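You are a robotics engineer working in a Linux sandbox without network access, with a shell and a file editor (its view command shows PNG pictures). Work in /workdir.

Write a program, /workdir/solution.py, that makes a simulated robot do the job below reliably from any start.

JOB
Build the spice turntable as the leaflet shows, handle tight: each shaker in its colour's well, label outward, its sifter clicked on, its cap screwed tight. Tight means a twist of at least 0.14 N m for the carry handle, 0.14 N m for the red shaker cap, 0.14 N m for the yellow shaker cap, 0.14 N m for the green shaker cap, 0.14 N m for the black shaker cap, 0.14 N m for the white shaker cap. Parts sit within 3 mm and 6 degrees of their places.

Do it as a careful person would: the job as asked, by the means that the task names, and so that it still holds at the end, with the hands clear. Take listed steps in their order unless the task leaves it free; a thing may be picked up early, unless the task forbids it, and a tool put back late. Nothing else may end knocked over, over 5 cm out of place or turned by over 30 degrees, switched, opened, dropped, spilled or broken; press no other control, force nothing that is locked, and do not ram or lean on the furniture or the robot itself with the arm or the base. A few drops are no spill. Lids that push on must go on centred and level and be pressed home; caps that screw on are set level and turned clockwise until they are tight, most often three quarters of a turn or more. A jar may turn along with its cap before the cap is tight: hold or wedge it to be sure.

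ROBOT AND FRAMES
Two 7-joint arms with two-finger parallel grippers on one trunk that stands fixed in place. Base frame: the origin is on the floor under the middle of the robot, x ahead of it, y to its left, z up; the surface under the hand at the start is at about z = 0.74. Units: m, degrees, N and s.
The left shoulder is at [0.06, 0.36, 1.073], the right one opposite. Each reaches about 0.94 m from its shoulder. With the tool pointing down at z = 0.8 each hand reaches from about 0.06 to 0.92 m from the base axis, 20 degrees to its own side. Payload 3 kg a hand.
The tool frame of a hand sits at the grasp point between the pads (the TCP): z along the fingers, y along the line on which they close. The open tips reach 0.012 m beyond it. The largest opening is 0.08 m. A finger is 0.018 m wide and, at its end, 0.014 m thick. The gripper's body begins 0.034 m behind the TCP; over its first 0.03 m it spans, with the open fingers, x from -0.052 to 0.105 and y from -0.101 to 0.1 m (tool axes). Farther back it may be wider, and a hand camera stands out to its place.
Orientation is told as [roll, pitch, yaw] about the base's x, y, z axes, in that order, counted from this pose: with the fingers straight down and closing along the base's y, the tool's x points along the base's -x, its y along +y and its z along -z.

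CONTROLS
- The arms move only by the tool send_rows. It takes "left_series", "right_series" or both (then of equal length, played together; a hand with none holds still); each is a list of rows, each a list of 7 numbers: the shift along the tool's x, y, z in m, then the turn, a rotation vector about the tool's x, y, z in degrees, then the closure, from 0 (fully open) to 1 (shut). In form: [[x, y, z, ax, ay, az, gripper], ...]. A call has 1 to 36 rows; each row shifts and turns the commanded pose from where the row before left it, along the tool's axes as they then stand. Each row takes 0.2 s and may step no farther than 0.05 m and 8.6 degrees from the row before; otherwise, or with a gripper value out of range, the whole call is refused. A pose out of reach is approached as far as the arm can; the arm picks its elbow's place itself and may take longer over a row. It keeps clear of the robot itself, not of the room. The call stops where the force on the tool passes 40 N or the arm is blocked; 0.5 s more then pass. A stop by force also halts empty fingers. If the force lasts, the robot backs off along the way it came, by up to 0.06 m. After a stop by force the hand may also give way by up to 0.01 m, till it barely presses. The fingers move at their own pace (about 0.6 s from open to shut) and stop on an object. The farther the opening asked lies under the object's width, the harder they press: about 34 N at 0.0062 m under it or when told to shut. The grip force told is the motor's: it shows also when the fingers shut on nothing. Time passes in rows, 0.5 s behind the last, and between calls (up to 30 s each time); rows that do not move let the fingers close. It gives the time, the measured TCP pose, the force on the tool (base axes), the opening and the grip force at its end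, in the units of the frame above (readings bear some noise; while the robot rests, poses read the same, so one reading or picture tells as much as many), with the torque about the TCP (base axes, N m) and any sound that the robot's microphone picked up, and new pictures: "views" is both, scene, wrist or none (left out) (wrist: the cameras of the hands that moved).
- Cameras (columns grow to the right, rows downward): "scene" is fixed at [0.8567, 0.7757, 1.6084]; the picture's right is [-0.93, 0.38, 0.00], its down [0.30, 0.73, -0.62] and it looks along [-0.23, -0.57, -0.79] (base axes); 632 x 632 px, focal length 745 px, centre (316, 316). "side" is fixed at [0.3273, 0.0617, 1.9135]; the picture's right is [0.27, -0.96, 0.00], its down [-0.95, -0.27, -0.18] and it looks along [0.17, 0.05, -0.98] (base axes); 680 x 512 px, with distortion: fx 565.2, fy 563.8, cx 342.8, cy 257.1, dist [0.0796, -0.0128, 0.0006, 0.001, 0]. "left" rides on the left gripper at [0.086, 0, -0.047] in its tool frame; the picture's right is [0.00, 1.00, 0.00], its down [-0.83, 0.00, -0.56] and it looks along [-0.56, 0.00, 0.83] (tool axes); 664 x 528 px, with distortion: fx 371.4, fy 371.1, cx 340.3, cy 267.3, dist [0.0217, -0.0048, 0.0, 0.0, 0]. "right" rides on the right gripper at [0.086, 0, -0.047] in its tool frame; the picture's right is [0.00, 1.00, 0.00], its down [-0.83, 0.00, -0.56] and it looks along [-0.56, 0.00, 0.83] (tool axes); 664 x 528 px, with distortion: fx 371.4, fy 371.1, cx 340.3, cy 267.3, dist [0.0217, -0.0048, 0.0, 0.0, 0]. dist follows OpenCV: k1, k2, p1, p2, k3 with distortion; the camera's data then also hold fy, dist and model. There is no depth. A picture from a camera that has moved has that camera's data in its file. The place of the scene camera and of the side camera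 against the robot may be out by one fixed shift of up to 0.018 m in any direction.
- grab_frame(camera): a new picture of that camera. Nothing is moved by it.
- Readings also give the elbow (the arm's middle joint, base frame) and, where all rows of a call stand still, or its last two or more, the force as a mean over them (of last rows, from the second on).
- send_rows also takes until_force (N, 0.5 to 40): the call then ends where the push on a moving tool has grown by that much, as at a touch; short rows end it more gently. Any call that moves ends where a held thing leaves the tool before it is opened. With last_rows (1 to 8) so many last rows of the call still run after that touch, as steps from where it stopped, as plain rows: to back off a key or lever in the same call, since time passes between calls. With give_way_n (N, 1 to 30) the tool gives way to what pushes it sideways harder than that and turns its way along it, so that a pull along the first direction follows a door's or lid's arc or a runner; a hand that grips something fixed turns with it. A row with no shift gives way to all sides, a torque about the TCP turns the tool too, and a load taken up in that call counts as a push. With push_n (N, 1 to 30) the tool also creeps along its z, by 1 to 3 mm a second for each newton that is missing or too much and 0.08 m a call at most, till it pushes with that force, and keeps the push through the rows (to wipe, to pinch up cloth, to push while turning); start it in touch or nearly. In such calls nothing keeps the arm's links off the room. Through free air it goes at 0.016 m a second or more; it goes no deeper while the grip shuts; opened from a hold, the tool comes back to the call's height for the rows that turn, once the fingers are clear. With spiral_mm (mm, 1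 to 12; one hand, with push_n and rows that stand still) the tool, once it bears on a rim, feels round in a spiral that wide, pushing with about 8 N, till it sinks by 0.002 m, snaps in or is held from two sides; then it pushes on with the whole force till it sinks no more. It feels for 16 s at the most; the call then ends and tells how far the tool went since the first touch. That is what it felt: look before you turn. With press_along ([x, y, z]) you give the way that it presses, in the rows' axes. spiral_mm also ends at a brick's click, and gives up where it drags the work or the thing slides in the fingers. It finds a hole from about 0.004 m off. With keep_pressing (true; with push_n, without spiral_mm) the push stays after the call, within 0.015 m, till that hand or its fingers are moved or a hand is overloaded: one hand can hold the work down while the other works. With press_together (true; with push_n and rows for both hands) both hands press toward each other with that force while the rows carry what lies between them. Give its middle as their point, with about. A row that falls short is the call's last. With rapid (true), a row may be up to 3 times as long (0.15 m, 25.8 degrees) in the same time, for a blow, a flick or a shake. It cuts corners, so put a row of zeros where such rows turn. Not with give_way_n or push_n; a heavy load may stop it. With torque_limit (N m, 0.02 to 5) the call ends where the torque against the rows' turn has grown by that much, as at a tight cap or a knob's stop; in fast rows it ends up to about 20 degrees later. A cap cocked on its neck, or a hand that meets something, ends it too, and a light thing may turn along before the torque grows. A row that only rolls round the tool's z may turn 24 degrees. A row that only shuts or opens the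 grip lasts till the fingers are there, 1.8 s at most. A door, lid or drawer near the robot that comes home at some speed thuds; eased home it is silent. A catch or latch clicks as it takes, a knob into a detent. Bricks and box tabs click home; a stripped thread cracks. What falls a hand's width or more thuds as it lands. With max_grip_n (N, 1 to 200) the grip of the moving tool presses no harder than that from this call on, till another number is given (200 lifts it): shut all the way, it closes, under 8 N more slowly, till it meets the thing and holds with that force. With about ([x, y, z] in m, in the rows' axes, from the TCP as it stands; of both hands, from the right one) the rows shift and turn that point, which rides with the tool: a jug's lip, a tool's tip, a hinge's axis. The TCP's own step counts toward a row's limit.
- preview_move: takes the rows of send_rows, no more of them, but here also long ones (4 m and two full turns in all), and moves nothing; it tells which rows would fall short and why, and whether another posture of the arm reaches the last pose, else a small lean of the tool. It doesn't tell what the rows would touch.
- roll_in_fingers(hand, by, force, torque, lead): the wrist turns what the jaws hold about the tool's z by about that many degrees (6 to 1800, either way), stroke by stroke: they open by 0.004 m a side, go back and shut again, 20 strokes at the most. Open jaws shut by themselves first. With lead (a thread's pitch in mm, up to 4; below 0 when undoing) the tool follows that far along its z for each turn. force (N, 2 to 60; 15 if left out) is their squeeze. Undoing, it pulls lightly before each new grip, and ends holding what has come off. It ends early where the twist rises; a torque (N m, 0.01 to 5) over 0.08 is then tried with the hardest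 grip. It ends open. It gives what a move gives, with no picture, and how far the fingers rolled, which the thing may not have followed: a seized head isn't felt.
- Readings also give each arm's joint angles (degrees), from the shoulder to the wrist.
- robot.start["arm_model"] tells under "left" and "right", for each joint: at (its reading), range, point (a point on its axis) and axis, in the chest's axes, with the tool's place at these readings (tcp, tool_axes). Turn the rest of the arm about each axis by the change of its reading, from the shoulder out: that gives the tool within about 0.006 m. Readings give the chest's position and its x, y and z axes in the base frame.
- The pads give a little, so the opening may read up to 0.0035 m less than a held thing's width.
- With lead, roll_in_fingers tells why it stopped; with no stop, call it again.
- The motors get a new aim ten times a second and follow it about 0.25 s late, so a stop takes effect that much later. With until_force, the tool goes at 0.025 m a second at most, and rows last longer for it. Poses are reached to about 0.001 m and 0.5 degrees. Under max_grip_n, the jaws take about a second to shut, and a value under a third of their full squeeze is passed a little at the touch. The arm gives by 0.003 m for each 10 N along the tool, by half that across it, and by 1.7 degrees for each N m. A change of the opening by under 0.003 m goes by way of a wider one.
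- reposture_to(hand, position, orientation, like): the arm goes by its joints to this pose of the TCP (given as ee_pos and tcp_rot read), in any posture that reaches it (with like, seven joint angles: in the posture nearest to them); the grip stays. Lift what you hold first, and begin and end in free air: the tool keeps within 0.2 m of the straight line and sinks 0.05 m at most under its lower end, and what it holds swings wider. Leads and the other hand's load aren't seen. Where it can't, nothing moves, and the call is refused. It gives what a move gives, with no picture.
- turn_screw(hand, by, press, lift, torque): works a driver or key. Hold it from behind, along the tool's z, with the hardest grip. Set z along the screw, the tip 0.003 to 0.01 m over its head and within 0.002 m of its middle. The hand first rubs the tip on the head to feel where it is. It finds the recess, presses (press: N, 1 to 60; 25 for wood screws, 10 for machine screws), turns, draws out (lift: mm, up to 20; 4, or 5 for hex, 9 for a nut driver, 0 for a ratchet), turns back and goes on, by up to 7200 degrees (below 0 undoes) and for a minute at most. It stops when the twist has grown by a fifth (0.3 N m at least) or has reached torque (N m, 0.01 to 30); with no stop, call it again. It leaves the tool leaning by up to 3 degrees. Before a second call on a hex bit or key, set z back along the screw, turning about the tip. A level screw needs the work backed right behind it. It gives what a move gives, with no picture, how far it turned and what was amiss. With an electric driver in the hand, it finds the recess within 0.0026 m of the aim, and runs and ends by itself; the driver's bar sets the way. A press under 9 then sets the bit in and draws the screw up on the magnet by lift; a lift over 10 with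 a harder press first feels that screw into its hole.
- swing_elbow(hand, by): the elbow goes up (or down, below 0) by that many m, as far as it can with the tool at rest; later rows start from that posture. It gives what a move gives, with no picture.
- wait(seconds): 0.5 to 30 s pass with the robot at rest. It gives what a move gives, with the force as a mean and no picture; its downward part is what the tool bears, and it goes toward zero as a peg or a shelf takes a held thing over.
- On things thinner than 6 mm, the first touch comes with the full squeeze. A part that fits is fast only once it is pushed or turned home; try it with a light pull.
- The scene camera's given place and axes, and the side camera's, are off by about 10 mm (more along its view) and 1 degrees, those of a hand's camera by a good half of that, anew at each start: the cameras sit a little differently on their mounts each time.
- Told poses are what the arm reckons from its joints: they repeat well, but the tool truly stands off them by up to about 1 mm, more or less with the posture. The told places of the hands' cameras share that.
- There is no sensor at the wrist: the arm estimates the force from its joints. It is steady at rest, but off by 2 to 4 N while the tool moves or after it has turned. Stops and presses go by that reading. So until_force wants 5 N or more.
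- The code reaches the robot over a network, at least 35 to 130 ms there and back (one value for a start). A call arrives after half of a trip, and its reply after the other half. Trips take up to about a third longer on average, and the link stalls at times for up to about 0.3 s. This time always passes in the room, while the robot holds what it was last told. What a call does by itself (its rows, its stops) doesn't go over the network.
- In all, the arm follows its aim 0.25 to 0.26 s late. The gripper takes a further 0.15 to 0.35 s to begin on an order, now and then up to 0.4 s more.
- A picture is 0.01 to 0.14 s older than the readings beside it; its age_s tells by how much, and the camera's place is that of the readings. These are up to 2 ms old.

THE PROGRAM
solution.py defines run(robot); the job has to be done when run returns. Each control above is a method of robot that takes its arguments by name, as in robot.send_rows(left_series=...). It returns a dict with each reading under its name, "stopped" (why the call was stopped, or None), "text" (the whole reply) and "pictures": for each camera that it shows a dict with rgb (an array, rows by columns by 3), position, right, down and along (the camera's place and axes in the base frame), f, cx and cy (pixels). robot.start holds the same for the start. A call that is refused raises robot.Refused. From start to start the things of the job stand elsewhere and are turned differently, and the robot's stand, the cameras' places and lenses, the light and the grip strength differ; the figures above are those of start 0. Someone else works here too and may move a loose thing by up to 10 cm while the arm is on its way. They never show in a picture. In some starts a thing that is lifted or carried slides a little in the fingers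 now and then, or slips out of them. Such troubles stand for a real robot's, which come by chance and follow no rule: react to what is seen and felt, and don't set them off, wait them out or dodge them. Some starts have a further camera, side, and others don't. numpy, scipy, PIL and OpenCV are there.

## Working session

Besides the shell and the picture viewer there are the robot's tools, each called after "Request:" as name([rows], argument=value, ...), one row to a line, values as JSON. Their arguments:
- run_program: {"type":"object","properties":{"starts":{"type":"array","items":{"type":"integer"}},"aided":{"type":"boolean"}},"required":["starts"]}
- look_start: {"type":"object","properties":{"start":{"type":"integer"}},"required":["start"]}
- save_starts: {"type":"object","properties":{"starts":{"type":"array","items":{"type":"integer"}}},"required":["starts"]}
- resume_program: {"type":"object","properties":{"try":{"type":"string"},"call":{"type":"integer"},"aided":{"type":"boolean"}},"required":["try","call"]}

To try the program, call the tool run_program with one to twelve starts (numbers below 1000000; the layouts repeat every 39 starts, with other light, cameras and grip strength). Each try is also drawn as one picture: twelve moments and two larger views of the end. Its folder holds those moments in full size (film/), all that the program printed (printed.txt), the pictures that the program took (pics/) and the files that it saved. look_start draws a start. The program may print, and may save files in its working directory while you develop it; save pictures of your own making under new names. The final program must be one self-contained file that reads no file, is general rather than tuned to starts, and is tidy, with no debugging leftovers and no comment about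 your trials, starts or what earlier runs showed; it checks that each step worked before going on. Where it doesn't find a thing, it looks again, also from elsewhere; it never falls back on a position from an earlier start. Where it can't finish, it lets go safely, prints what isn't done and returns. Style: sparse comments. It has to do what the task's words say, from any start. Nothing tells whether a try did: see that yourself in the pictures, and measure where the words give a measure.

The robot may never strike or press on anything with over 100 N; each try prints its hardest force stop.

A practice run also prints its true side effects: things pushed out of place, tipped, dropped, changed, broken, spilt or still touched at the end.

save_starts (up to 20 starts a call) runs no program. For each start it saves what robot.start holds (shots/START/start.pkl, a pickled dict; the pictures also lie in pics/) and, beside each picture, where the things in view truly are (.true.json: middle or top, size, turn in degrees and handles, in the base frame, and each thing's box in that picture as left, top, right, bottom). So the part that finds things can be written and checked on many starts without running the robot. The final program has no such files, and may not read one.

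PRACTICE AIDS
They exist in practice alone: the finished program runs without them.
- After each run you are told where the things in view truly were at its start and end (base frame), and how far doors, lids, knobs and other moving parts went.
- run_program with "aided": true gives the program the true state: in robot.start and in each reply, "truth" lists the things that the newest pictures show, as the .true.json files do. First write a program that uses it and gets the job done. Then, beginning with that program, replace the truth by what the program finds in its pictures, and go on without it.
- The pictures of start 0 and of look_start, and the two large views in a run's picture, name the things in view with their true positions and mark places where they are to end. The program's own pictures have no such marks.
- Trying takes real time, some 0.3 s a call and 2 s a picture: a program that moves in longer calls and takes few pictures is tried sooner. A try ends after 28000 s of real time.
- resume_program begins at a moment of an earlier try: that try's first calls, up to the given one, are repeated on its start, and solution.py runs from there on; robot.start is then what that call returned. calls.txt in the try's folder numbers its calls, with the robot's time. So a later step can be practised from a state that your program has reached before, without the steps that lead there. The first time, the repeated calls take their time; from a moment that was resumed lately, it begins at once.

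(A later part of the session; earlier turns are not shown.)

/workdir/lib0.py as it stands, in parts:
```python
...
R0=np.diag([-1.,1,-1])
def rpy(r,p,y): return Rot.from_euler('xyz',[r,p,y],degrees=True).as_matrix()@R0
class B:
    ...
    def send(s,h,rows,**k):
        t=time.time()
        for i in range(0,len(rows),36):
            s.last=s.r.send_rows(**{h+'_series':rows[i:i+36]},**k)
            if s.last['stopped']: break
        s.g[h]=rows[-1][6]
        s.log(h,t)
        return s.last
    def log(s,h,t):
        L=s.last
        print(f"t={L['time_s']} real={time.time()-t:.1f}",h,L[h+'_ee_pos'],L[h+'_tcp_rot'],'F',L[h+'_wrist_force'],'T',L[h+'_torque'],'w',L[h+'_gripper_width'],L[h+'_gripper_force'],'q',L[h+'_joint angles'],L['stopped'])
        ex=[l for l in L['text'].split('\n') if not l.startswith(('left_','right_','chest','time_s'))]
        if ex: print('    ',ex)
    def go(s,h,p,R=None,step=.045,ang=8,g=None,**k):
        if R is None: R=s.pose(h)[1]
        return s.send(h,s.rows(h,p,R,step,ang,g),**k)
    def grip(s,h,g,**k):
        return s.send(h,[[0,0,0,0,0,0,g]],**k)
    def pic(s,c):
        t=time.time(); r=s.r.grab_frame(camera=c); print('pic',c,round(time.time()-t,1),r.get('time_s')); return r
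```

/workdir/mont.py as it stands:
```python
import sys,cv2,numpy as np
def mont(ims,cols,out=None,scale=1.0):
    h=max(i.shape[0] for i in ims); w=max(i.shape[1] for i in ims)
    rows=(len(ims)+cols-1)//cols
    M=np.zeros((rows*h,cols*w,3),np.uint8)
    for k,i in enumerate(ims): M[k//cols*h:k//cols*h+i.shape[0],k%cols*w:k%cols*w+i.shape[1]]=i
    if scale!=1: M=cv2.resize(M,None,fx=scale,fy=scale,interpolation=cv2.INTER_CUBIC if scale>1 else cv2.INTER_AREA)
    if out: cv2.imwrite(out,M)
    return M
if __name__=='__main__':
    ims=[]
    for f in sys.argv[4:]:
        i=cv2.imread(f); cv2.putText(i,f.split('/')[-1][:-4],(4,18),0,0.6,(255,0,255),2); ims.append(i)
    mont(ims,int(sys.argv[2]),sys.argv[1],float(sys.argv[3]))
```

View /workdir/v/a.png

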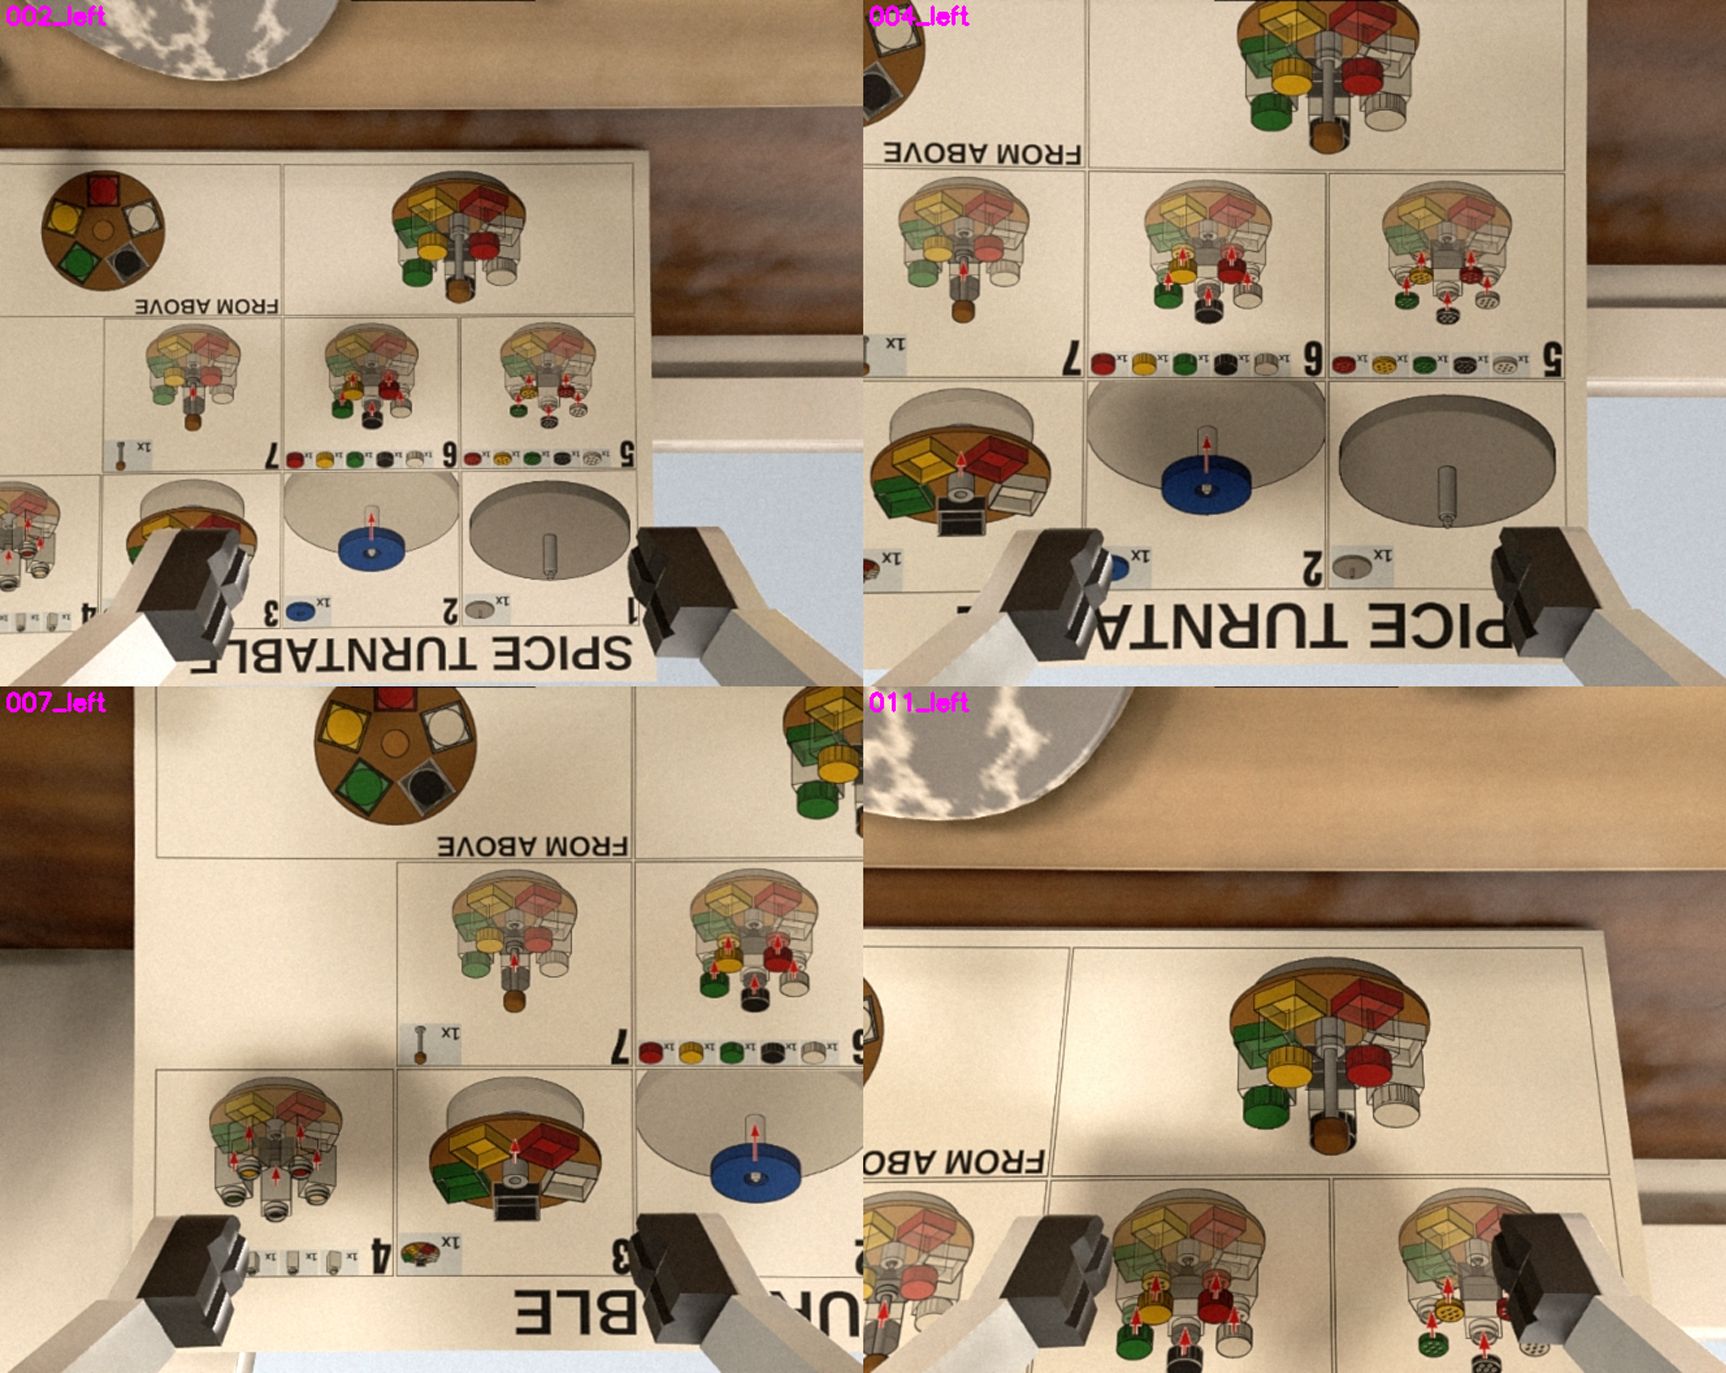

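View /workdir/v/b.png

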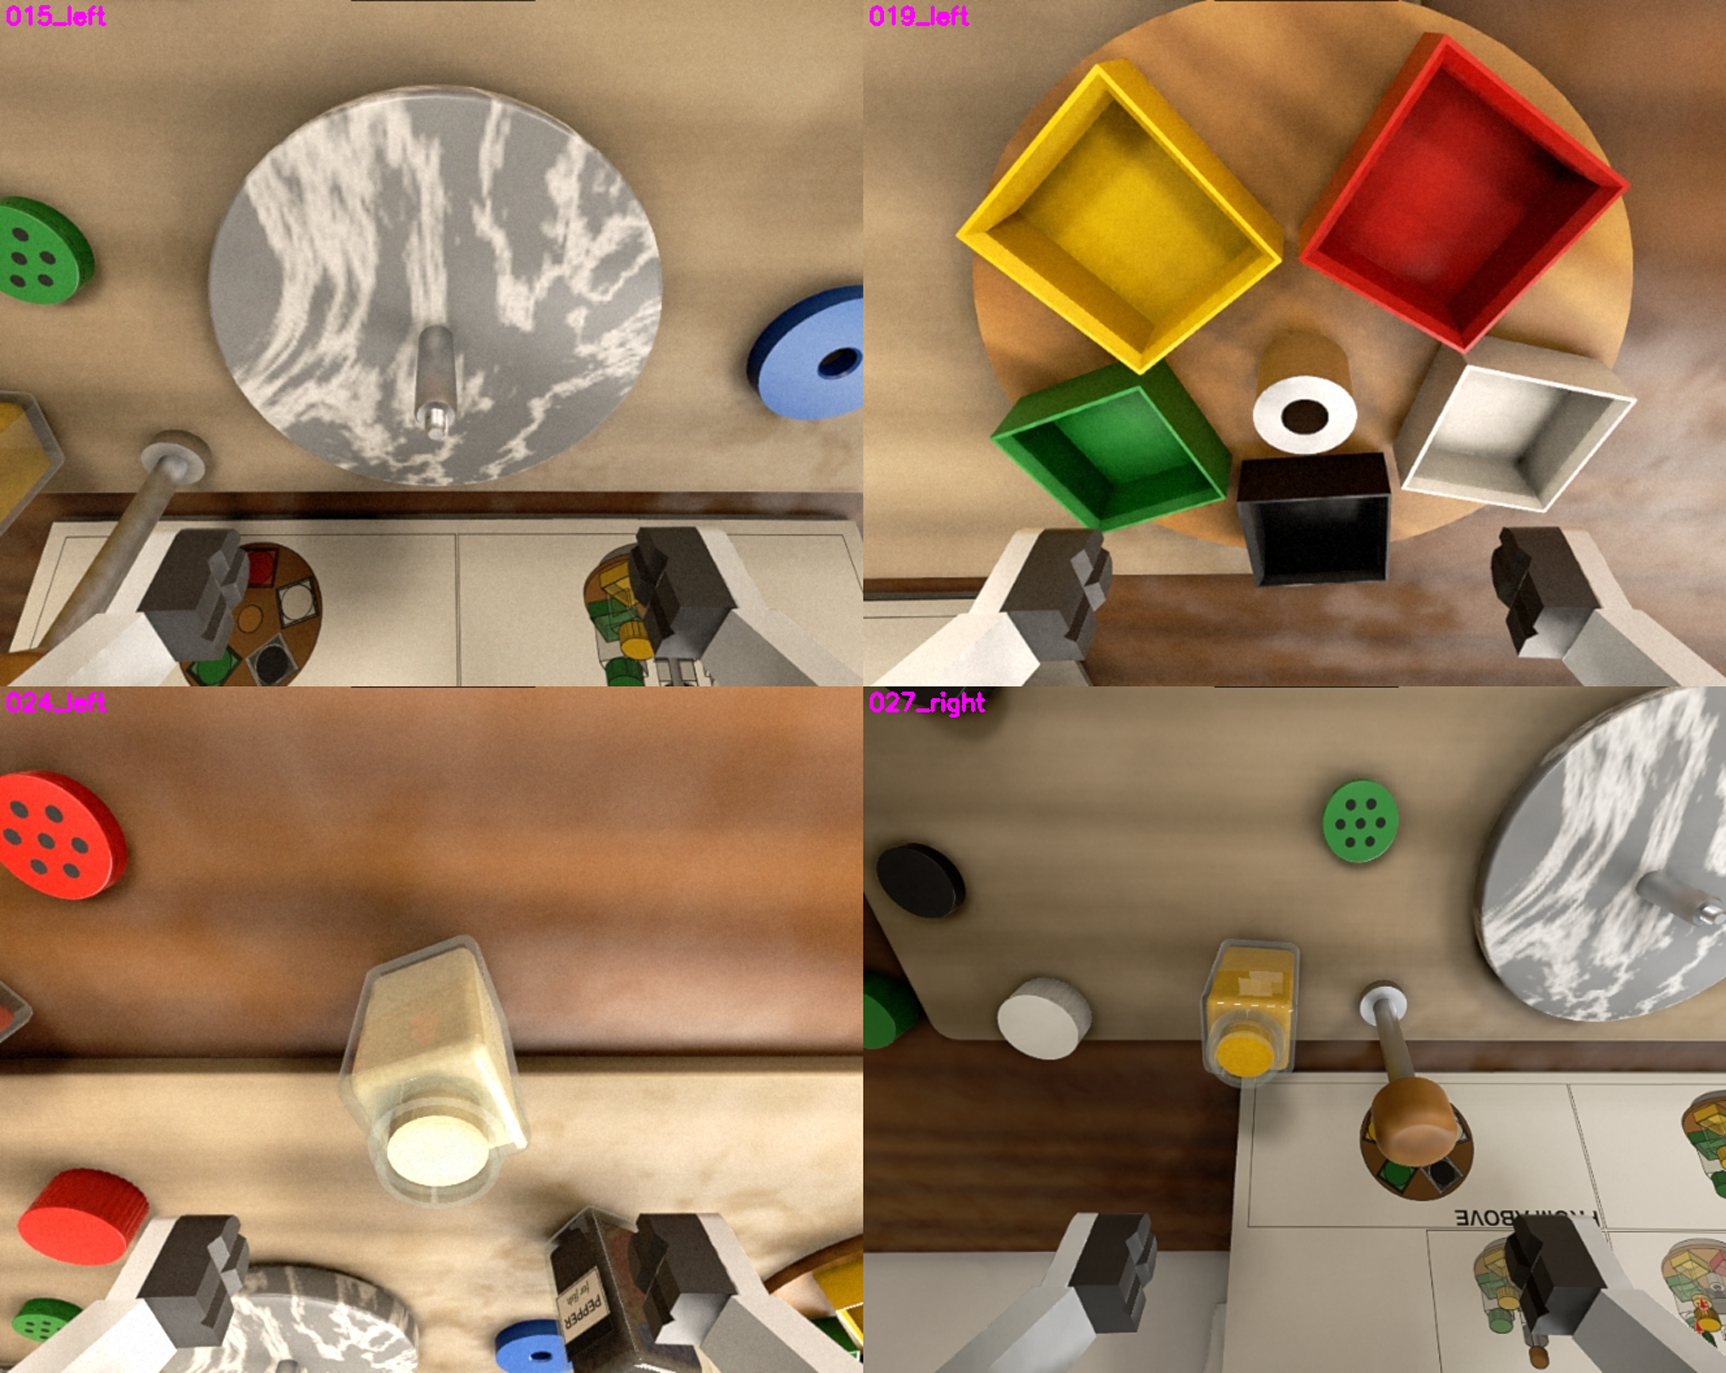

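```bash
cd /workdir; sed -i "s/if not l.startswith(('left_','right_','chest','time_s'))/if not l.startswith(('left_','right_','chest','time_s','left joints','right joints'))/; s/,'q',L\[h+'_joint angles'\]//; s/ real={time.time()-t:.1f}//; s/; print('pic',c,round(time.time()-t,1),r.get('time_s'))//" lib0.py
cat lib0.py - > solution.py <<'E'
def W(w): return 1-w/0.08
def run(robot):
    b=B(robot); h='left'
    import os; print(os.cpu_count(), os.getcwd(), os.uname())
    def tr(*names):
        r=b.pic('side')
        for t in r['truth']:
            if any(n in t['name'] for n in names): print('   TRUE',t['name'],t['centre'],t['yaw'],t['tilt'],t['foot_top_z'])
    D=rpy(0,0,0)
    b.go(h,[0.706,0.27,0.92],D)
    for i in range(3): b.grip(h,0)
    for i in range(4): b.go(h,[0.706,0.27,0.92],D)
    print('small')
    for i in range(4): b.send(h,[[0.0003,0,0,0,0,0,0]])
    D=rpy(0,0,60)
    b.go(h,[0.706,0.27,0.86],D)
    b.go(h,[0.706,0.27,0.80],D); b.pic(h)
    b.go(h,[0.706,0.27,0.767],D,step=.02)
    b.go(h,[0.706,0.27,0.767],D,step=.02);  b.pic(h)
    b.grip(h,1,max_grip_n=20); b.pic(h)
    b.go(h,[0.706,0.27,0.85],D); tr('ring')
    b.go(h,[0.69,0.12,0.85],D); 
    b.go(h,[0.69,0.12,0.838],D); b.pic(h); tr('ring')
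    b.go(h,[0.69,0.12,0.79],D,until_force=6); b.pic(h); tr('ring','foot')
E

```

```text
(no output)
```

Request:
run_program(starts=[0], aided=true)

```text
start 0: the program ran to its end; ended at 25 s after 29 calls; force stops 0; side effects: caddy race is still touched; picture: runs/003_start0/film.png
truly, at the start (base frame, m): turntable foot middle [0.69, 0.12, 0.784], turned -90.0 degrees; bearing ring middle [0.706, 0.27, 0.756], turned 61.0 degrees; turntable deck middle [0.668, 0.475, 0.766], turned -122.0 degrees; chili shaker middle [0.46, 0.032, 0.781], turned 119.0 degrees; mustard shaker middle [0.744, -0.063, 0.793], turned -4.0 degrees; dill shaker middle [0.455, -0.239, 0.785], turned -54.0 degrees; pepper shaker middle [0.594, 0.286, 0.793], turned -28.0 degrees; garlic shaker middle [0.462, 0.207, 0.781], turned 112.0 degrees; red sifter middle [0.406, 0.095, 0.744], turned 83.0 degrees; red shaker cap middle [0.563, 0.051, 0.762], turned -168.0 degrees; yellow sifter middle [0.335, -0.006, 0.744], turned -1.0 degrees; yellow shaker cap middle [0.625, -0.275, 0.757], turned -149.0 degrees; green sifter middle [0.665, -0.013, 0.756], turned -28.0 degrees; green shaker cap middle [0.769, -0.293, 0.75], turned 42.0 degrees; black sifter middle [0.693, -0.224, 0.756], turned -90.0 degrees; black shaker cap middle [0.602, -0.179, 0.762], turned -23.0 degrees
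truly, at the end (base frame, m): turntable foot middle [0.69, 0.12, 0.784], turned -90.0 degrees; bearing ring middle [0.69, 0.12, 0.779], turned 61.0 degrees; turntable deck middle [0.668, 0.475, 0.766], turned -122.0 degrees; chili shaker middle [0.46, 0.032, 0.781], turned 119.0 degrees; mustard shaker middle [0.744, -0.063, 0.793], turned -4.0 degrees; dill shaker middle [0.455, -0.239, 0.785], turned -54.0 degrees; pepper shaker middle [0.594, 0.286, 0.793], turned -28.0 degrees; garlic shaker middle [0.462, 0.207, 0.781], turned 112.0 degrees; red sifter middle [0.406, 0.095, 0.744], turned 83.0 degrees; red shaker cap middle [0.563, 0.051, 0.762], turned -168.0 degrees; yellow sifter middle [0.335, -0.006, 0.744], turned -1.0 degrees; yellow shaker cap middle [0.625, -0.275, 0.757], turned -149.0 degrees; green sifter middle [0.665, -0.013, 0.756], turned -28.0 degrees; green shaker cap middle [0.769, -0.293, 0.75], turned 42.0 degrees; black sifter middle [0.693, -0.224, 0.756], turned -90.0 degrees; black shaker cap middle [0.602, -0.179, 0.762], turned -23.0 degrees
, 0.9198] [0.0, 0.0, 0.0] F [2.0, -0.2, 0.3] T [-0.05, 0.16, -0.09] w 0.0799 0.1 None
t=3.5 left [0.7053, 0.2703, 0.9198] [0.0, 0.0, 0.0] F [2.1, -0.2, -0.2] T [-0.06, 0.18, -0.11] w 0.0799 0.0 None
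t=4.3 left [0.7053, 0.2703, 0.9198] [0.0, 0.0, 0.0] F [2.0, -0.2, -0.2] T [-0.05, 0.16, -0.09] w 0.0799 0.0 None
t=5.1 left [0.7066, 0.2698, 0.9197] [0.0, 0.0, 0.0] F [1.1, -0.6, 0.0] T [0.01, 0.05, -0.09] w 0.0799 0.1 None
t=6.0 left [0.7066, 0.2699, 0.9196] [0.0, 0.0, 0.0] F [0.6, -0.4, 0.0] T [-0.01, 0.0, -0.09] w 0.0799 0.0 None
t=6.8 left [0.7054, 0.2704, 0.9206] [0.0, 0.0, 0.0] F [1.1, 0.5, -0.2] T [-0.01, 0.04, -0.07] w 0.0799 0.0 None
t=7.6 left [0.7067, 0.2699, 0.9196] [0.0, 0.0, 0.0] F [1.5, 0.6, 0.7] T [-0.04, 0.14, -0.02] w 0.0799 0.1 None
small
t=8.4 left [0.7056, 0.2705, 0.9196] [0.0, 0.0, 0.0] F [1.2, 0.8, 1.0] T [0.01, 0.12, -0.03] w 0.0799 0.1 None
t=9.3 left [0.7056, 0.2704, 0.9197] [0.0, 0.0, 0.0] F [1.5, 1.0, 0.2] T [-0.02, 0.15, -0.01] w 0.0799 0.1 None
t=10.1 left [0.7051, 0.2692, 0.9197] [0.0, 0.0, 0.0] F [1.1, 0.9, 0.5] T [0.01, 0.15, -0.01] w 0.0799 0.0 None
t=10.9 left [0.7051, 0.2693, 0.9198] [0.0, 0.0, 0.0] F [0.9, 0.9, 0.7] T [0.04, 0.1, -0.02] w 0.0799 0.0 None
t=13.2 left [0.7053, 0.2708, 0.8604] [0.1, -0.1, 60.2] F [-0.1, 1.2, -0.3] T [-0.16, -0.15, -0.04] w 0.0799 0.1 None
t=14.2 left [0.7061, 0.2697, 0.8003] [0.1, -0.1, 59.9] F [1.1, 1.8, -0.7] T [-0.31, 0.08, -0.06] w 0.0799 0.1 None
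t=15.4 left [0.7061, 0.2699, 0.7669] [0.0, 0.4, 60.0] F [0.7, 2.3, -2.5] T [-0.37, -0.01, -0.08] w 0.0799 0.0 None
t=16.2 left [0.7059, 0.2695, 0.7667] [0.0, -0.2, 59.9] F [1.5, 1.6, -2.0] T [-0.26, 0.17, -0.06] w 0.0799 0.0 None
t=18.2 left [0.7059, 0.2696, 0.7666] [0.0, -0.2, 59.9] F [1.1, 1.1, -2.1] T [-0.24, 0.13, -0.04] w 0.0554 17.6 None
t=19.5 left [0.7057, 0.2705, 0.8504] [0.1, -0.1, 59.9] F [0.0, 4.0, -3.2] T [-0.52, -0.06, -0.21] w 0.0554 17.5 None
   TRUE bearing ring [0.706, 0.271, 0.84] 61.0 0 [0.836, 0.845]
t=21.2 left [0.69, 0.1195, 0.8497] [-0.4, 0.2, 60.0] F [-1.0, 1.2, -1.7] T [-0.29, -0.15, -0.18] w 0.0554 17.5 None
t=22.0 left [0.6904, 0.1202, 0.8386] [0.1, -0.2, 60.1] F [-0.9, 0.8, -1.7] T [-0.13, 0.0, -0.17] w 0.0554 18.0 None
   TRUE bearing ring [0.69, 0.12, 0.828] 61.0 0 [0.824, 0.833]
t=24.9 left [0.6901, 0.1198, 0.7894] [0.1, 0.3, 60.1] F [0.9, 0.7, 1.1] T [-0.16, 0.0, 0.02] w 0.0554 17.3 None
   TRUE turntable foot [0.69, 0.12, 0.784] -90.0 0 [0.752, 0.815]
   TRUE bearing ring [0.69, 0.12, 0.779] 61.0 0 [0.775, 0.784]
```

Request:
look_start(start=2)

```text
time_s: 0.0
left_ee_pos: [0.5909, 0.3001, 1.0685]
left_tcp_rot: [0.0, 0.0, 0.0]
left_wrist_force: [0.0, 0.0, 0.0]
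left_torque: [0.0, 0.0, 0.0]
left_gripper_width: 0.08
left_gripper_force: 0.1
left_joint angles: [3.7, -2.0, 2.7, 121.4, 0.1, 60.6, 6.4]
left_elbow: [0.1309, 0.3519, 1.3919]
right_ee_pos: [0.4932, -0.1917, 1.0217]
right_tcp_rot: [0.0, 0.1, 0.0]
right_wrist_force: [0.0, 0.0, 0.0]
right_torque: [0.0, 0.0, 0.0]
right_gripper_width: 0.08
right_gripper_force: 0.0
right_joint angles: [15.7, -10.7, 5.4, 138.4, 1.3, 52.3, 20.3]
right_elbow: [0.0789, -0.347, 1.399]
chest position: [-0.0001, -0.0001, 1.0729]
chest axes: [[1.0, 0.0, 0.0], [0.0, 1.0, 0.0], [0.0, 0.0, 1.0]]
pictures: runs/004_start2/pics/000_scene.png, runs/004_start2/pics/000_right.png, runs/004_start2/pics/000_left.png, runs/004_start2/pics/000_side.png
```

```bash
cd /workdir; head -3 runs/003_start0/printed.txt; P=runs/003_start0/pics; python3 mont.py v/a.png 3 0.85 $(ls $P/*_left.png | tail -5) runs/004_start2/pics/000_scene.png
```

```text
2 /workdir/runs/003_start0 posix.uname_result(sysname='Linux', nodename='vm', release='7.3.0-fc-v793', version='#1 SMP PREEMPT_DYNAMIC Tue Jan  1 00:00:00 UTC 1980', machine='x86_64')
t=1.8 left [0.7054, 0.2705, 0.92] [0.0, 0.3, 0.0] F [2.3, -0.3, 1.2] T [-0.06, 0.26, -0.13] w 0.0799 0.1 None
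t=2.6 left [0.7053, 0.2703, 0.9198] [0.0, 0.0, 0.0] F [2.0, -0.2, 0.3] T [-0.05, 0.16, -0.09] w 0.0799 0.1 None
```

View /workdir/v/a.png

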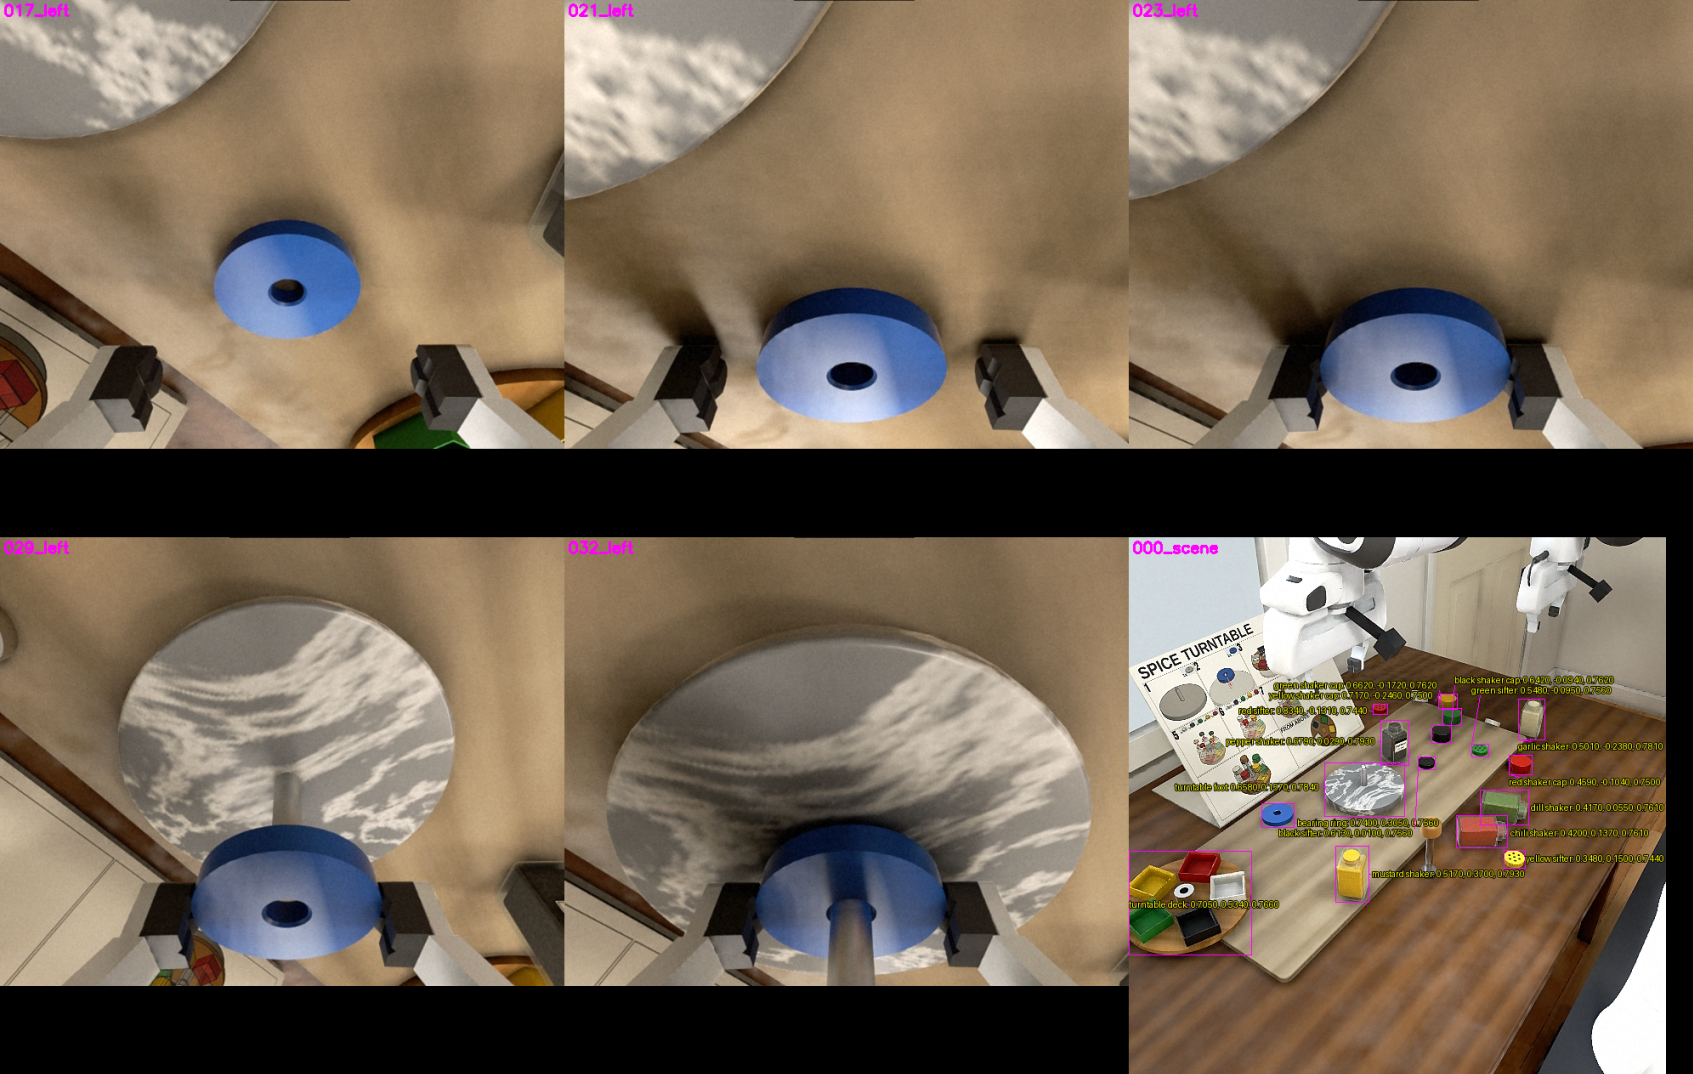

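```bash
cd /workdir; cat >> lib0.py <<'E'
    def shot(s,h,tag):
        r=s.r.grab_frame(camera=h); p=dict(r['pictures'][h]); p['width']=s.last[h+'_gripper_width']; p['tcp']=s.last[h+'_ee_pos']; p['rot']=s.last[h+'_tcp_rot']; p['truth']=r.get('truth'); p['q']=s.last[h+'_joint angles']
        s.n=getattr(s,'n',0)+1
        pickle.dump(p,open(f'shot_{s.n:03d}_{tag}.pkl','wb')); return p
    def tr(s,*names):
        r=s.r.grab_frame(camera='left'); out={}
        for t in r['truth']:
            out[t['name']]=t
            if any(n in t['name'] for n in names): print('   TRUE',t['name'],t['centre'],t['yaw'],t['tilt'],t['foot_top_z'])
        return out
def W(w): return 1-w/0.08
E
cat lib0.py - > solution.py <<'E'
def run(robot):
    b=B(robot); h='left'
    CP=np.array([.086,0,-.047]); CA=np.array([-.562,0,.827])
    def aim(t,R,d): return np.array(t)-R@(CP+CA*d)
    def view(tag,t,R,d):
        b.go(h,aim(t,R,d),R); b.grip(h,b.g[h]); b.shot(h,tag)
    deck=[0.668,0.475,0.775]
    for y,p,r,d in [(0,0,0,.25),(0,30,0,.25),(80,0,0,.25),(80,30,0,.22),(0,15,20,.22),(0,15,-20,.22),(-90,10,0,.22),(-170,10,0,.22),(-90,30,0,.2),(0,0,0,.18)]:
        view('deck',deck,rpy(r,p,y),d)
    for g in (.25,.5,.75,1,0):
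        b.grip(h,g); b.shot(h,'fing')
    b.go(h,[.66,.475,1.0]); 
    foot=[.69,.12,.78]
    for y,p,r,d in [(0,0,0,.28),(0,30,0,.25),(80,10,0,.28),(-90,10,0,.22),(-90,-10,0,.24),(-60,0,0,.28)]:
        view('foot',foot,rpy(r,p,y),d)
    t=[.765,.01,.82]
    for y,p,r,d in [(0,0,0,.25),(0,-25,0,.25),(-40,-20,0,.25),(0,30,0,.22)]:
        view('handle',t,rpy(r,p,y),d)
    b.go(h,[.55,.2,1.0],rpy(0,0,0)); 
    t=[.594,.286,.79]
    for y,p,r,d in [(0,0,0,.2),(60,0,0,.2),(60,30,0,.18),(-60,-10,0,.22),(-150,10,0,.2),(-60,20,0,.2)]:
        view('pepper',t,rpy(r,p,y),d)
    b.go(h,[.5,.1,1.0],rpy(0,0,0)); 
    t=[.46,.032,.78]
    for y,p,r,d in [(0,10,0,.2),(60,0,0,.2),(60,30,0,.18),(-60,-10,0,.22),(-150,0,0,.2),(-60,20,0,.2)]:
        view('chili',t,rpy(r,p,y),d)
    print(' '*2000)
E

```

```text
(no output)
```

Request:
run_program(starts=[0], aided=true)

```text
start 0: the program ran to its end; ended at 122 s after 109 calls; force stops 0; side effects: none; picture: runs/005_start0/film.png
truly, at the start (base frame, m): turntable foot middle [0.69, 0.12, 0.784], turned -90.0 degrees; bearing ring middle [0.706, 0.27, 0.756], turned 61.0 degrees; turntable deck middle [0.668, 0.475, 0.766], turned -122.0 degrees; chili shaker middle [0.46, 0.032, 0.781], turned 119.0 degrees; mustard shaker middle [0.744, -0.063, 0.793], turned -4.0 degrees; dill shaker middle [0.455, -0.239, 0.785], turned -54.0 degrees; pepper shaker middle [0.594, 0.286, 0.793], turned -28.0 degrees; garlic shaker middle [0.462, 0.207, 0.781], turned 112.0 degrees; red sifter middle [0.406, 0.095, 0.744], turned 83.0 degrees; red shaker cap middle [0.563, 0.051, 0.762], turned -168.0 degrees; yellow sifter middle [0.335, -0.006, 0.744], turned -1.0 degrees; yellow shaker cap middle [0.625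, -0.275, 0.757], turned -149.0 degrees; green sifter middle [0.665, -0.013, 0.756], turned -28.0 degrees; green shaker cap middle [0.769, -0.293, 0.75], turned 42.0 degrees; black sifter middle [0.693, -0.224, 0.756], turned -90.0 degrees; black shaker cap middle [0.602, -0.179, 0.762], turned -23.0 degrees
truly, at the end (base frame, m): turntable foot middle [0.69, 0.12, 0.784], turned -90.0 degrees; bearing ring middle [0.706, 0.27, 0.756], turned 61.0 degrees; turntable deck middle [0.668, 0.475, 0.766], turned -122.0 degrees; chili shaker middle [0.46, 0.032, 0.781], turned 119.0 degrees; mustard shaker middle [0.744, -0.063, 0.793], turned -4.0 degrees; dill shaker middle [0.455, -0.239, 0.785], turned -54.0 degrees; pepper shaker middle [0.594, 0.286, 0.793], turned -28.0 degrees; garlic shaker middle [0.462, 0.207, 0.781], turned 112.0 degrees; red sifter middle [0.406, 0.095, 0.744], turned 83.0 degrees; red shaker cap middle [0.563, 0.051, 0.762], turned -168.0 degrees; yellow sifter middle [0.335, -0.006, 0.744], turned -1.0 degrees; yellow shaker cap middle [0.625, -0.275, 0.757], turned -149.0 degrees; green sifter middle [0.665, -0.013, 0.756], turned -28.0 degrees; green shaker cap middle [0.769, -0.293, 0.75], turned 42.0 degrees; black sifter middle [0.693, -0.224, 0.756], turned -90.0 degrees; black shaker cap middle [0.602, -0.179, 0.762], turned -23.0 degrees
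] T [0.11, 0.11, 0.12] w 0.0796 0.0 None
t=116.8 left [0.4827, 0.0446, 0.8992] [0.4, 0.0, -150.1] F [-0.5, 1.1, 2.5] T [0.2, -0.03, 0.14] w 0.0796 0.0 None
t=117.6 left [0.4826, 0.0446, 0.8992] [0.4, 0.0, -150.0] F [1.1, 1.2, 2.0] T [0.25, 0.14, 0.15] w 0.0796 0.0 None
t=120.8 left [0.4681, 0.0186, 0.9002] [0.2, 20.2, -59.7] F [-0.2, 0.6, 0.5] T [0.0, 0.02, 0.22] w 0.0796 0.0 None
t=121.6 left [0.4681, 0.0186, 0.9002] [0.2, 20.1, -59.8] F [0.4, 0.7, 1.5] T [-0.04, 0.05, 0.21] w 0.0796 0.1 None
```

```bash
cd /workdir; grep -v None runs/005_start0/printed.txt | cut -c1-300| head; python3 -c "
import glob,pickle,cv2
from mont import mont
ims=[]
for f in sorted(glob.glob('runs/005_start0/shot_*')):
    i=pickle.load(open(f,'rb'))['rgb'][...,::-1].copy(); cv2.putText(i,f.split('/')[-1][5:-4],(4,30),0,1,(255,0,255),2); ims.append(i)
mont(ims[:10]+ims[13:14]+ims[15:21]+ims[24:25],6,'v/a.png',0.42)
mont(ims[21:24]+ims[25:28]+ims[31:34],3,'v/b.png',0.8)
"
```

```text
     ['left hand out of reach, approached as far as the arm can: row 4 (row 4: the arm is stretched; short by 0.007 m and 2.0 degrees)']
     ['left hand out of reach, approached as far as the arm can: row 5 (row 5: the arm is stretched; short by 0.004 m and 2.0 degrees)']
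                                                                                                                                                                                                                                                                                                            
```

View /workdir/v/a.png

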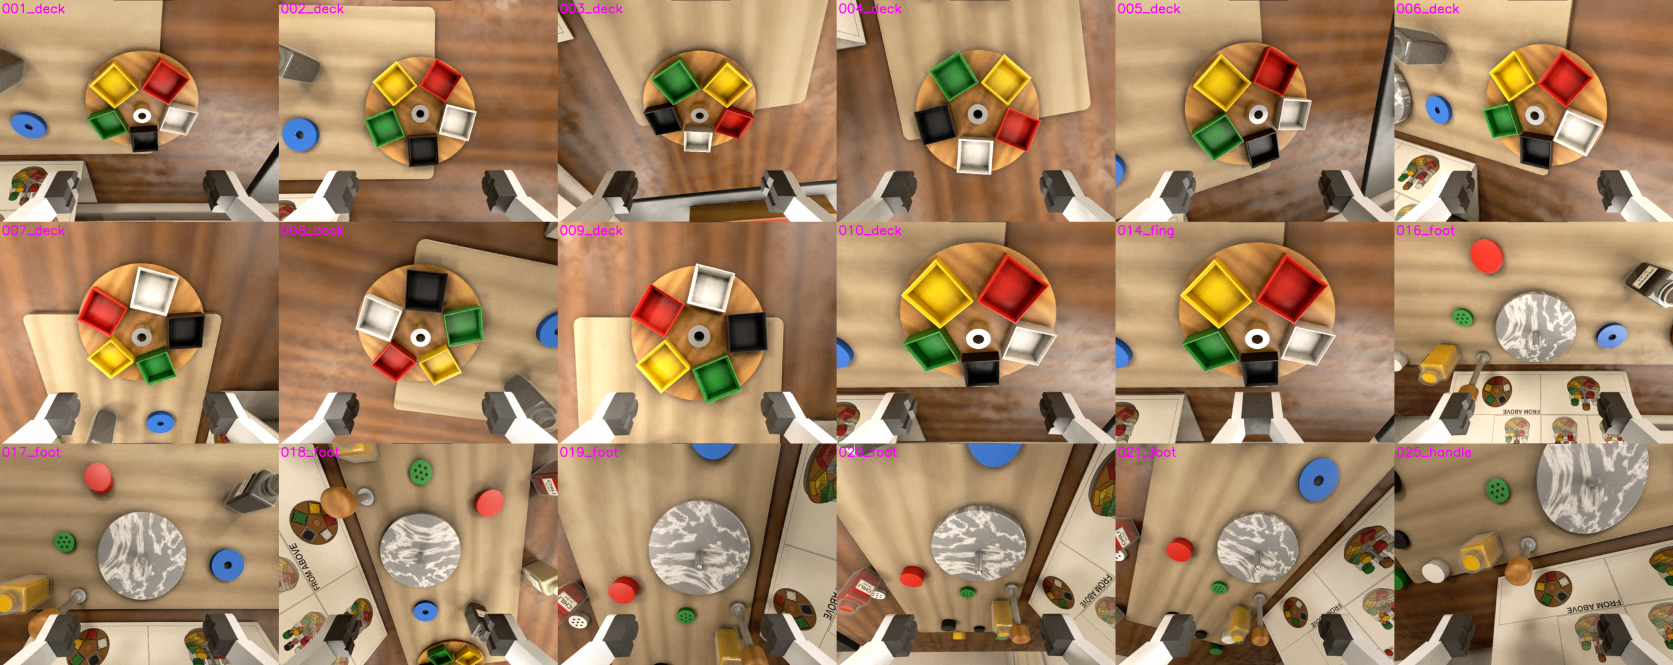

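View /workdir/v/b.png

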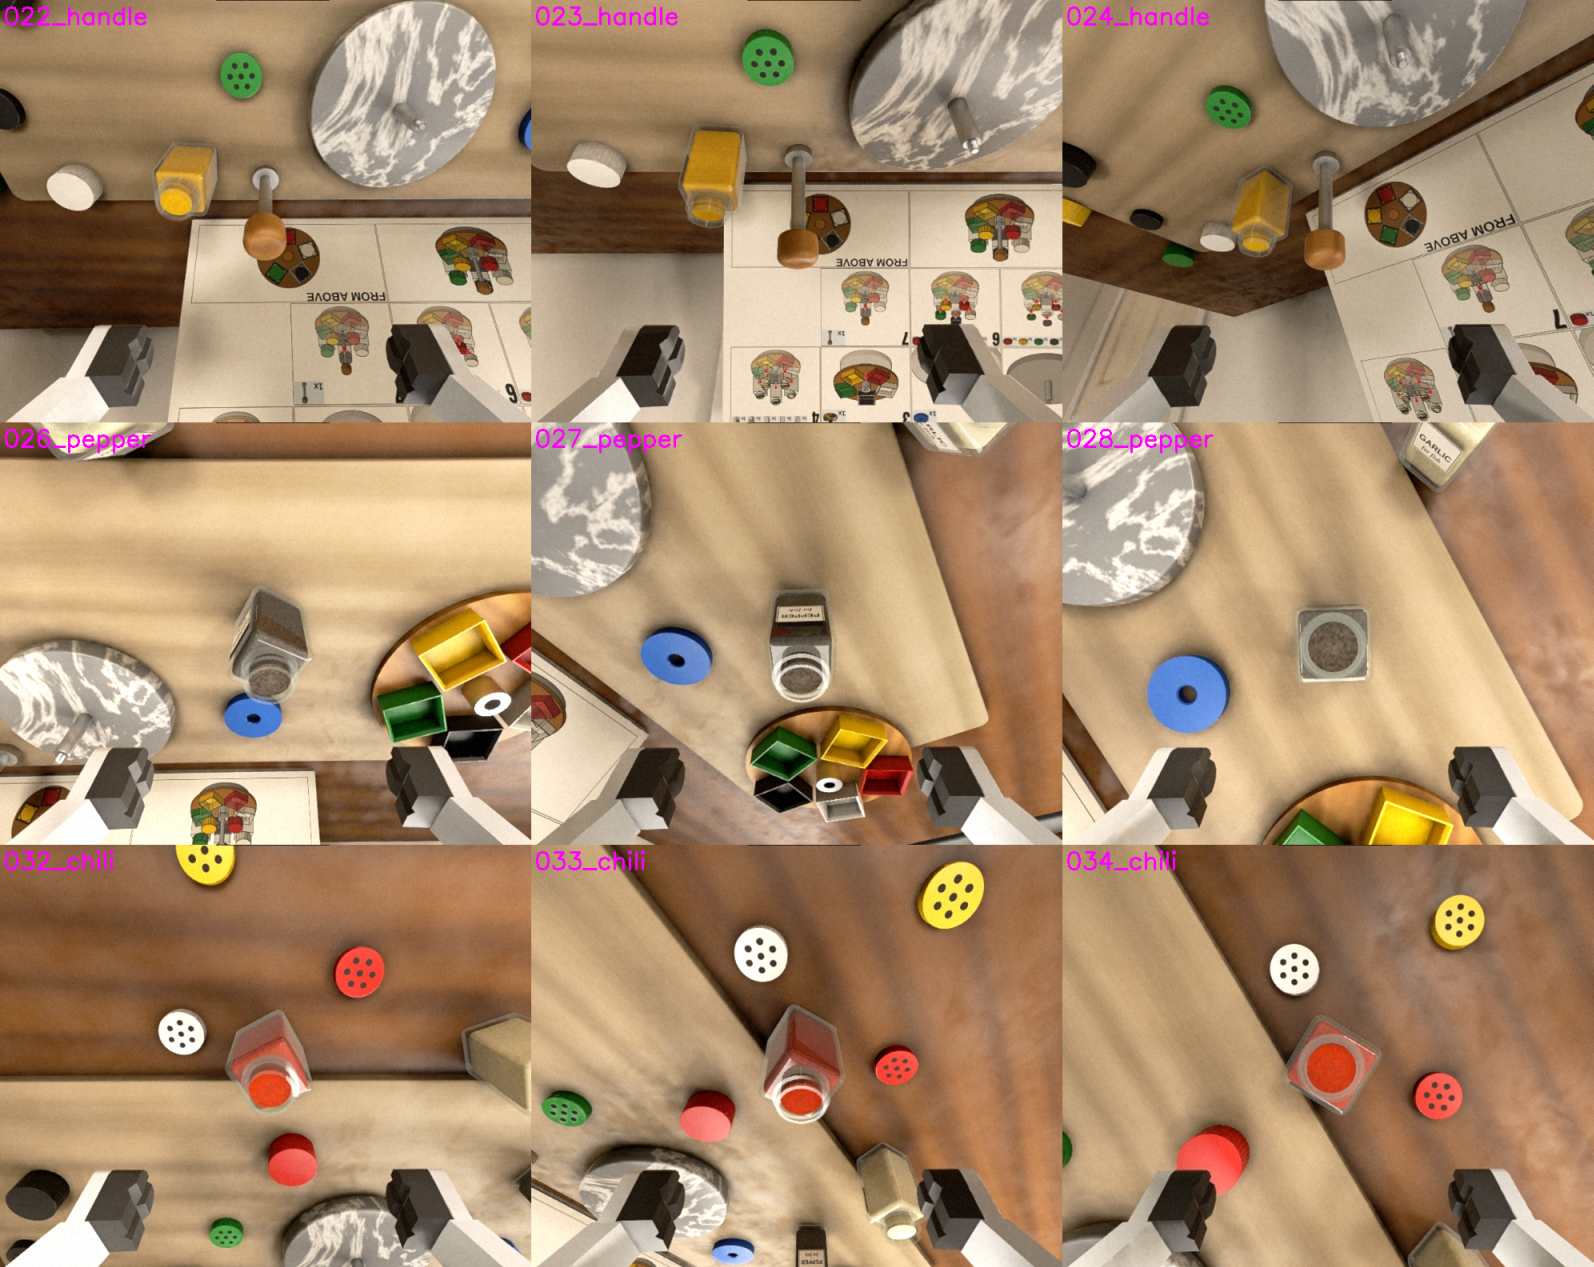

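```bash
cd /workdir; cat > ba0.py <<'E'
import glob,pickle,cv2,numpy as np,time
from scipy.spatial.transform import Rotation as Rot
from scipy.optimize import least_squares
class View:
    def __init__(s,p,cal=np.zeros(6)):
        s.p=p; s.rgb=p['rgb']
        A=np.stack([p['right'],p['down'],p['along']],1); U,_,V=np.linalg.svd(A); s.R0=U@V; s.t0=np.array(p['position'])
        s.K=np.array([[p['f'],0,p['cx']],[0,p.get('fy',p['f']),p['cy']],[0,0,1]]); s.d=np.array(p.get('dist',np.zeros(5)),float)
        s.set(cal)
    def set(s,cal):
        s.R=s.R0@Rot.from_rotvec(cal[3:6]).as_matrix(); s.t=s.t0+s.R0@cal[:3]
    def norm(s,uv): 
        n=cv2.undistortPoints(np.array(uv,float).reshape(-1,1,2),s.K,s.d).reshape(-1,2); return np.c_[n,np.ones(len(n))]
    def proj(s,P):
        c=(np.atleast_2d(P)-s.t)@s.R; n=c[:,:2]/c[:,2:]; r2=(n**2).sum(1,keepdims=True); n=n*(1+s.d[0]*r2+s.d[1]*r2**2)
        return n*[s.K[0,0],s.K[1,1]]+s.K[:2,2]
    def plane(s,uv,z):
        d=s.norm(uv)@s.R.T; return s.t+d*((z-s.t[2])/d[:,2:])
def load(pat): return [View(pickle.load(open(f,'rb'))) for f in sorted(glob.glob(pat))]
def ba(V,verbose=True):
    sift=cv2.SIFT_create(contrastThreshold=0.02); F=[]
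    for v in V:
        m=np.full(v.rgb.shape[:2],255,np.uint8); m[385:]=0
        k,d=sift.detectAndCompute(cv2.cvtColor(v.rgb,cv2.COLOR_RGB2GRAY),m); F.append((v.norm([q.pt for q in k]),d))
    M=[]
    for i in range(len(V)):
        for j in range(i):
            if np.linalg.norm(V[i].t-V[j].t)<0.03: continue
            mm=[(a.queryIdx,a.trainIdx) for a,b in cv2.BFMatcher().knnMatch(F[i][1],F[j][1],k=2) if a.distance<.7*b.distance]
            if len(mm)>8: mm=np.array(mm); M.append([i,j,F[i][0][mm[:,0]],F[j][0][mm[:,1]]])
    def res(cal,split=False):
        for v in V: v.set(cal)
        out=[]
        for i,j,a,b in M:
            a=a@V[i].R.T; b=b@V[j].R.T; t=V[i].t-V[j].t
            la=np.cross(t,b)@V[i].R; lb=np.cross(t,a)@V[j].R
            out.append(371*(a*np.cross(t,b)).sum(1)/np.sqrt((la[:,:2]**2+lb[:,:2]**2).sum(1)))
        return out if split else np.concatenate(out)
    cal=np.zeros(6)
    for fs in (8,2,.5):
        cal=least_squares(res,cal,loss='cauchy',f_scale=fs,x_scale=.01).x
    r=res(cal); print(np.round(cal[:3]*1000,2),np.round(np.degrees(cal[3:]),2),len(r),(abs(r)<2).sum(),np.median(abs(r[abs(r)<3])))
    return cal
if __name__=='__main__':
    V=load('runs/005_start0/shot_*')
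    cal=ba(V); np.save('cal0.npy',cal)
    ba(V[:10]); ba(V[15:21]); ba(V[15:25]); ba(V[25:31]);ba(V[31:])
E
time python3 ba0.py
```

```text
[ 0.14 -2.77 -2.66] [-0.    0.46  0.07] 17118 11178 0.22878522190928605
[-0.16 -2.48 -0.65] [ 0.06  0.52 -0.05] 1303 553 0.6092023228875235
[-0.28 -2.58 -2.38] [ 0.03  0.56 -0.16] 3174 2957 0.17506827910578443
[ 0.17 -2.74 -2.64] [-0.02  0.46  0.03] 7936 7034 0.18024832406361407
[-0.14 -3.04 -5.47] [0.   0.49 0.16] 466 329 0.30947079279425405
[ 1.28 -7.23 -2.2 ] [-1.1   0.15  0.15] 427 88 0.43828264402128847
real	0m13.397s
user	0m19.807s
sys	0m0.714s
```

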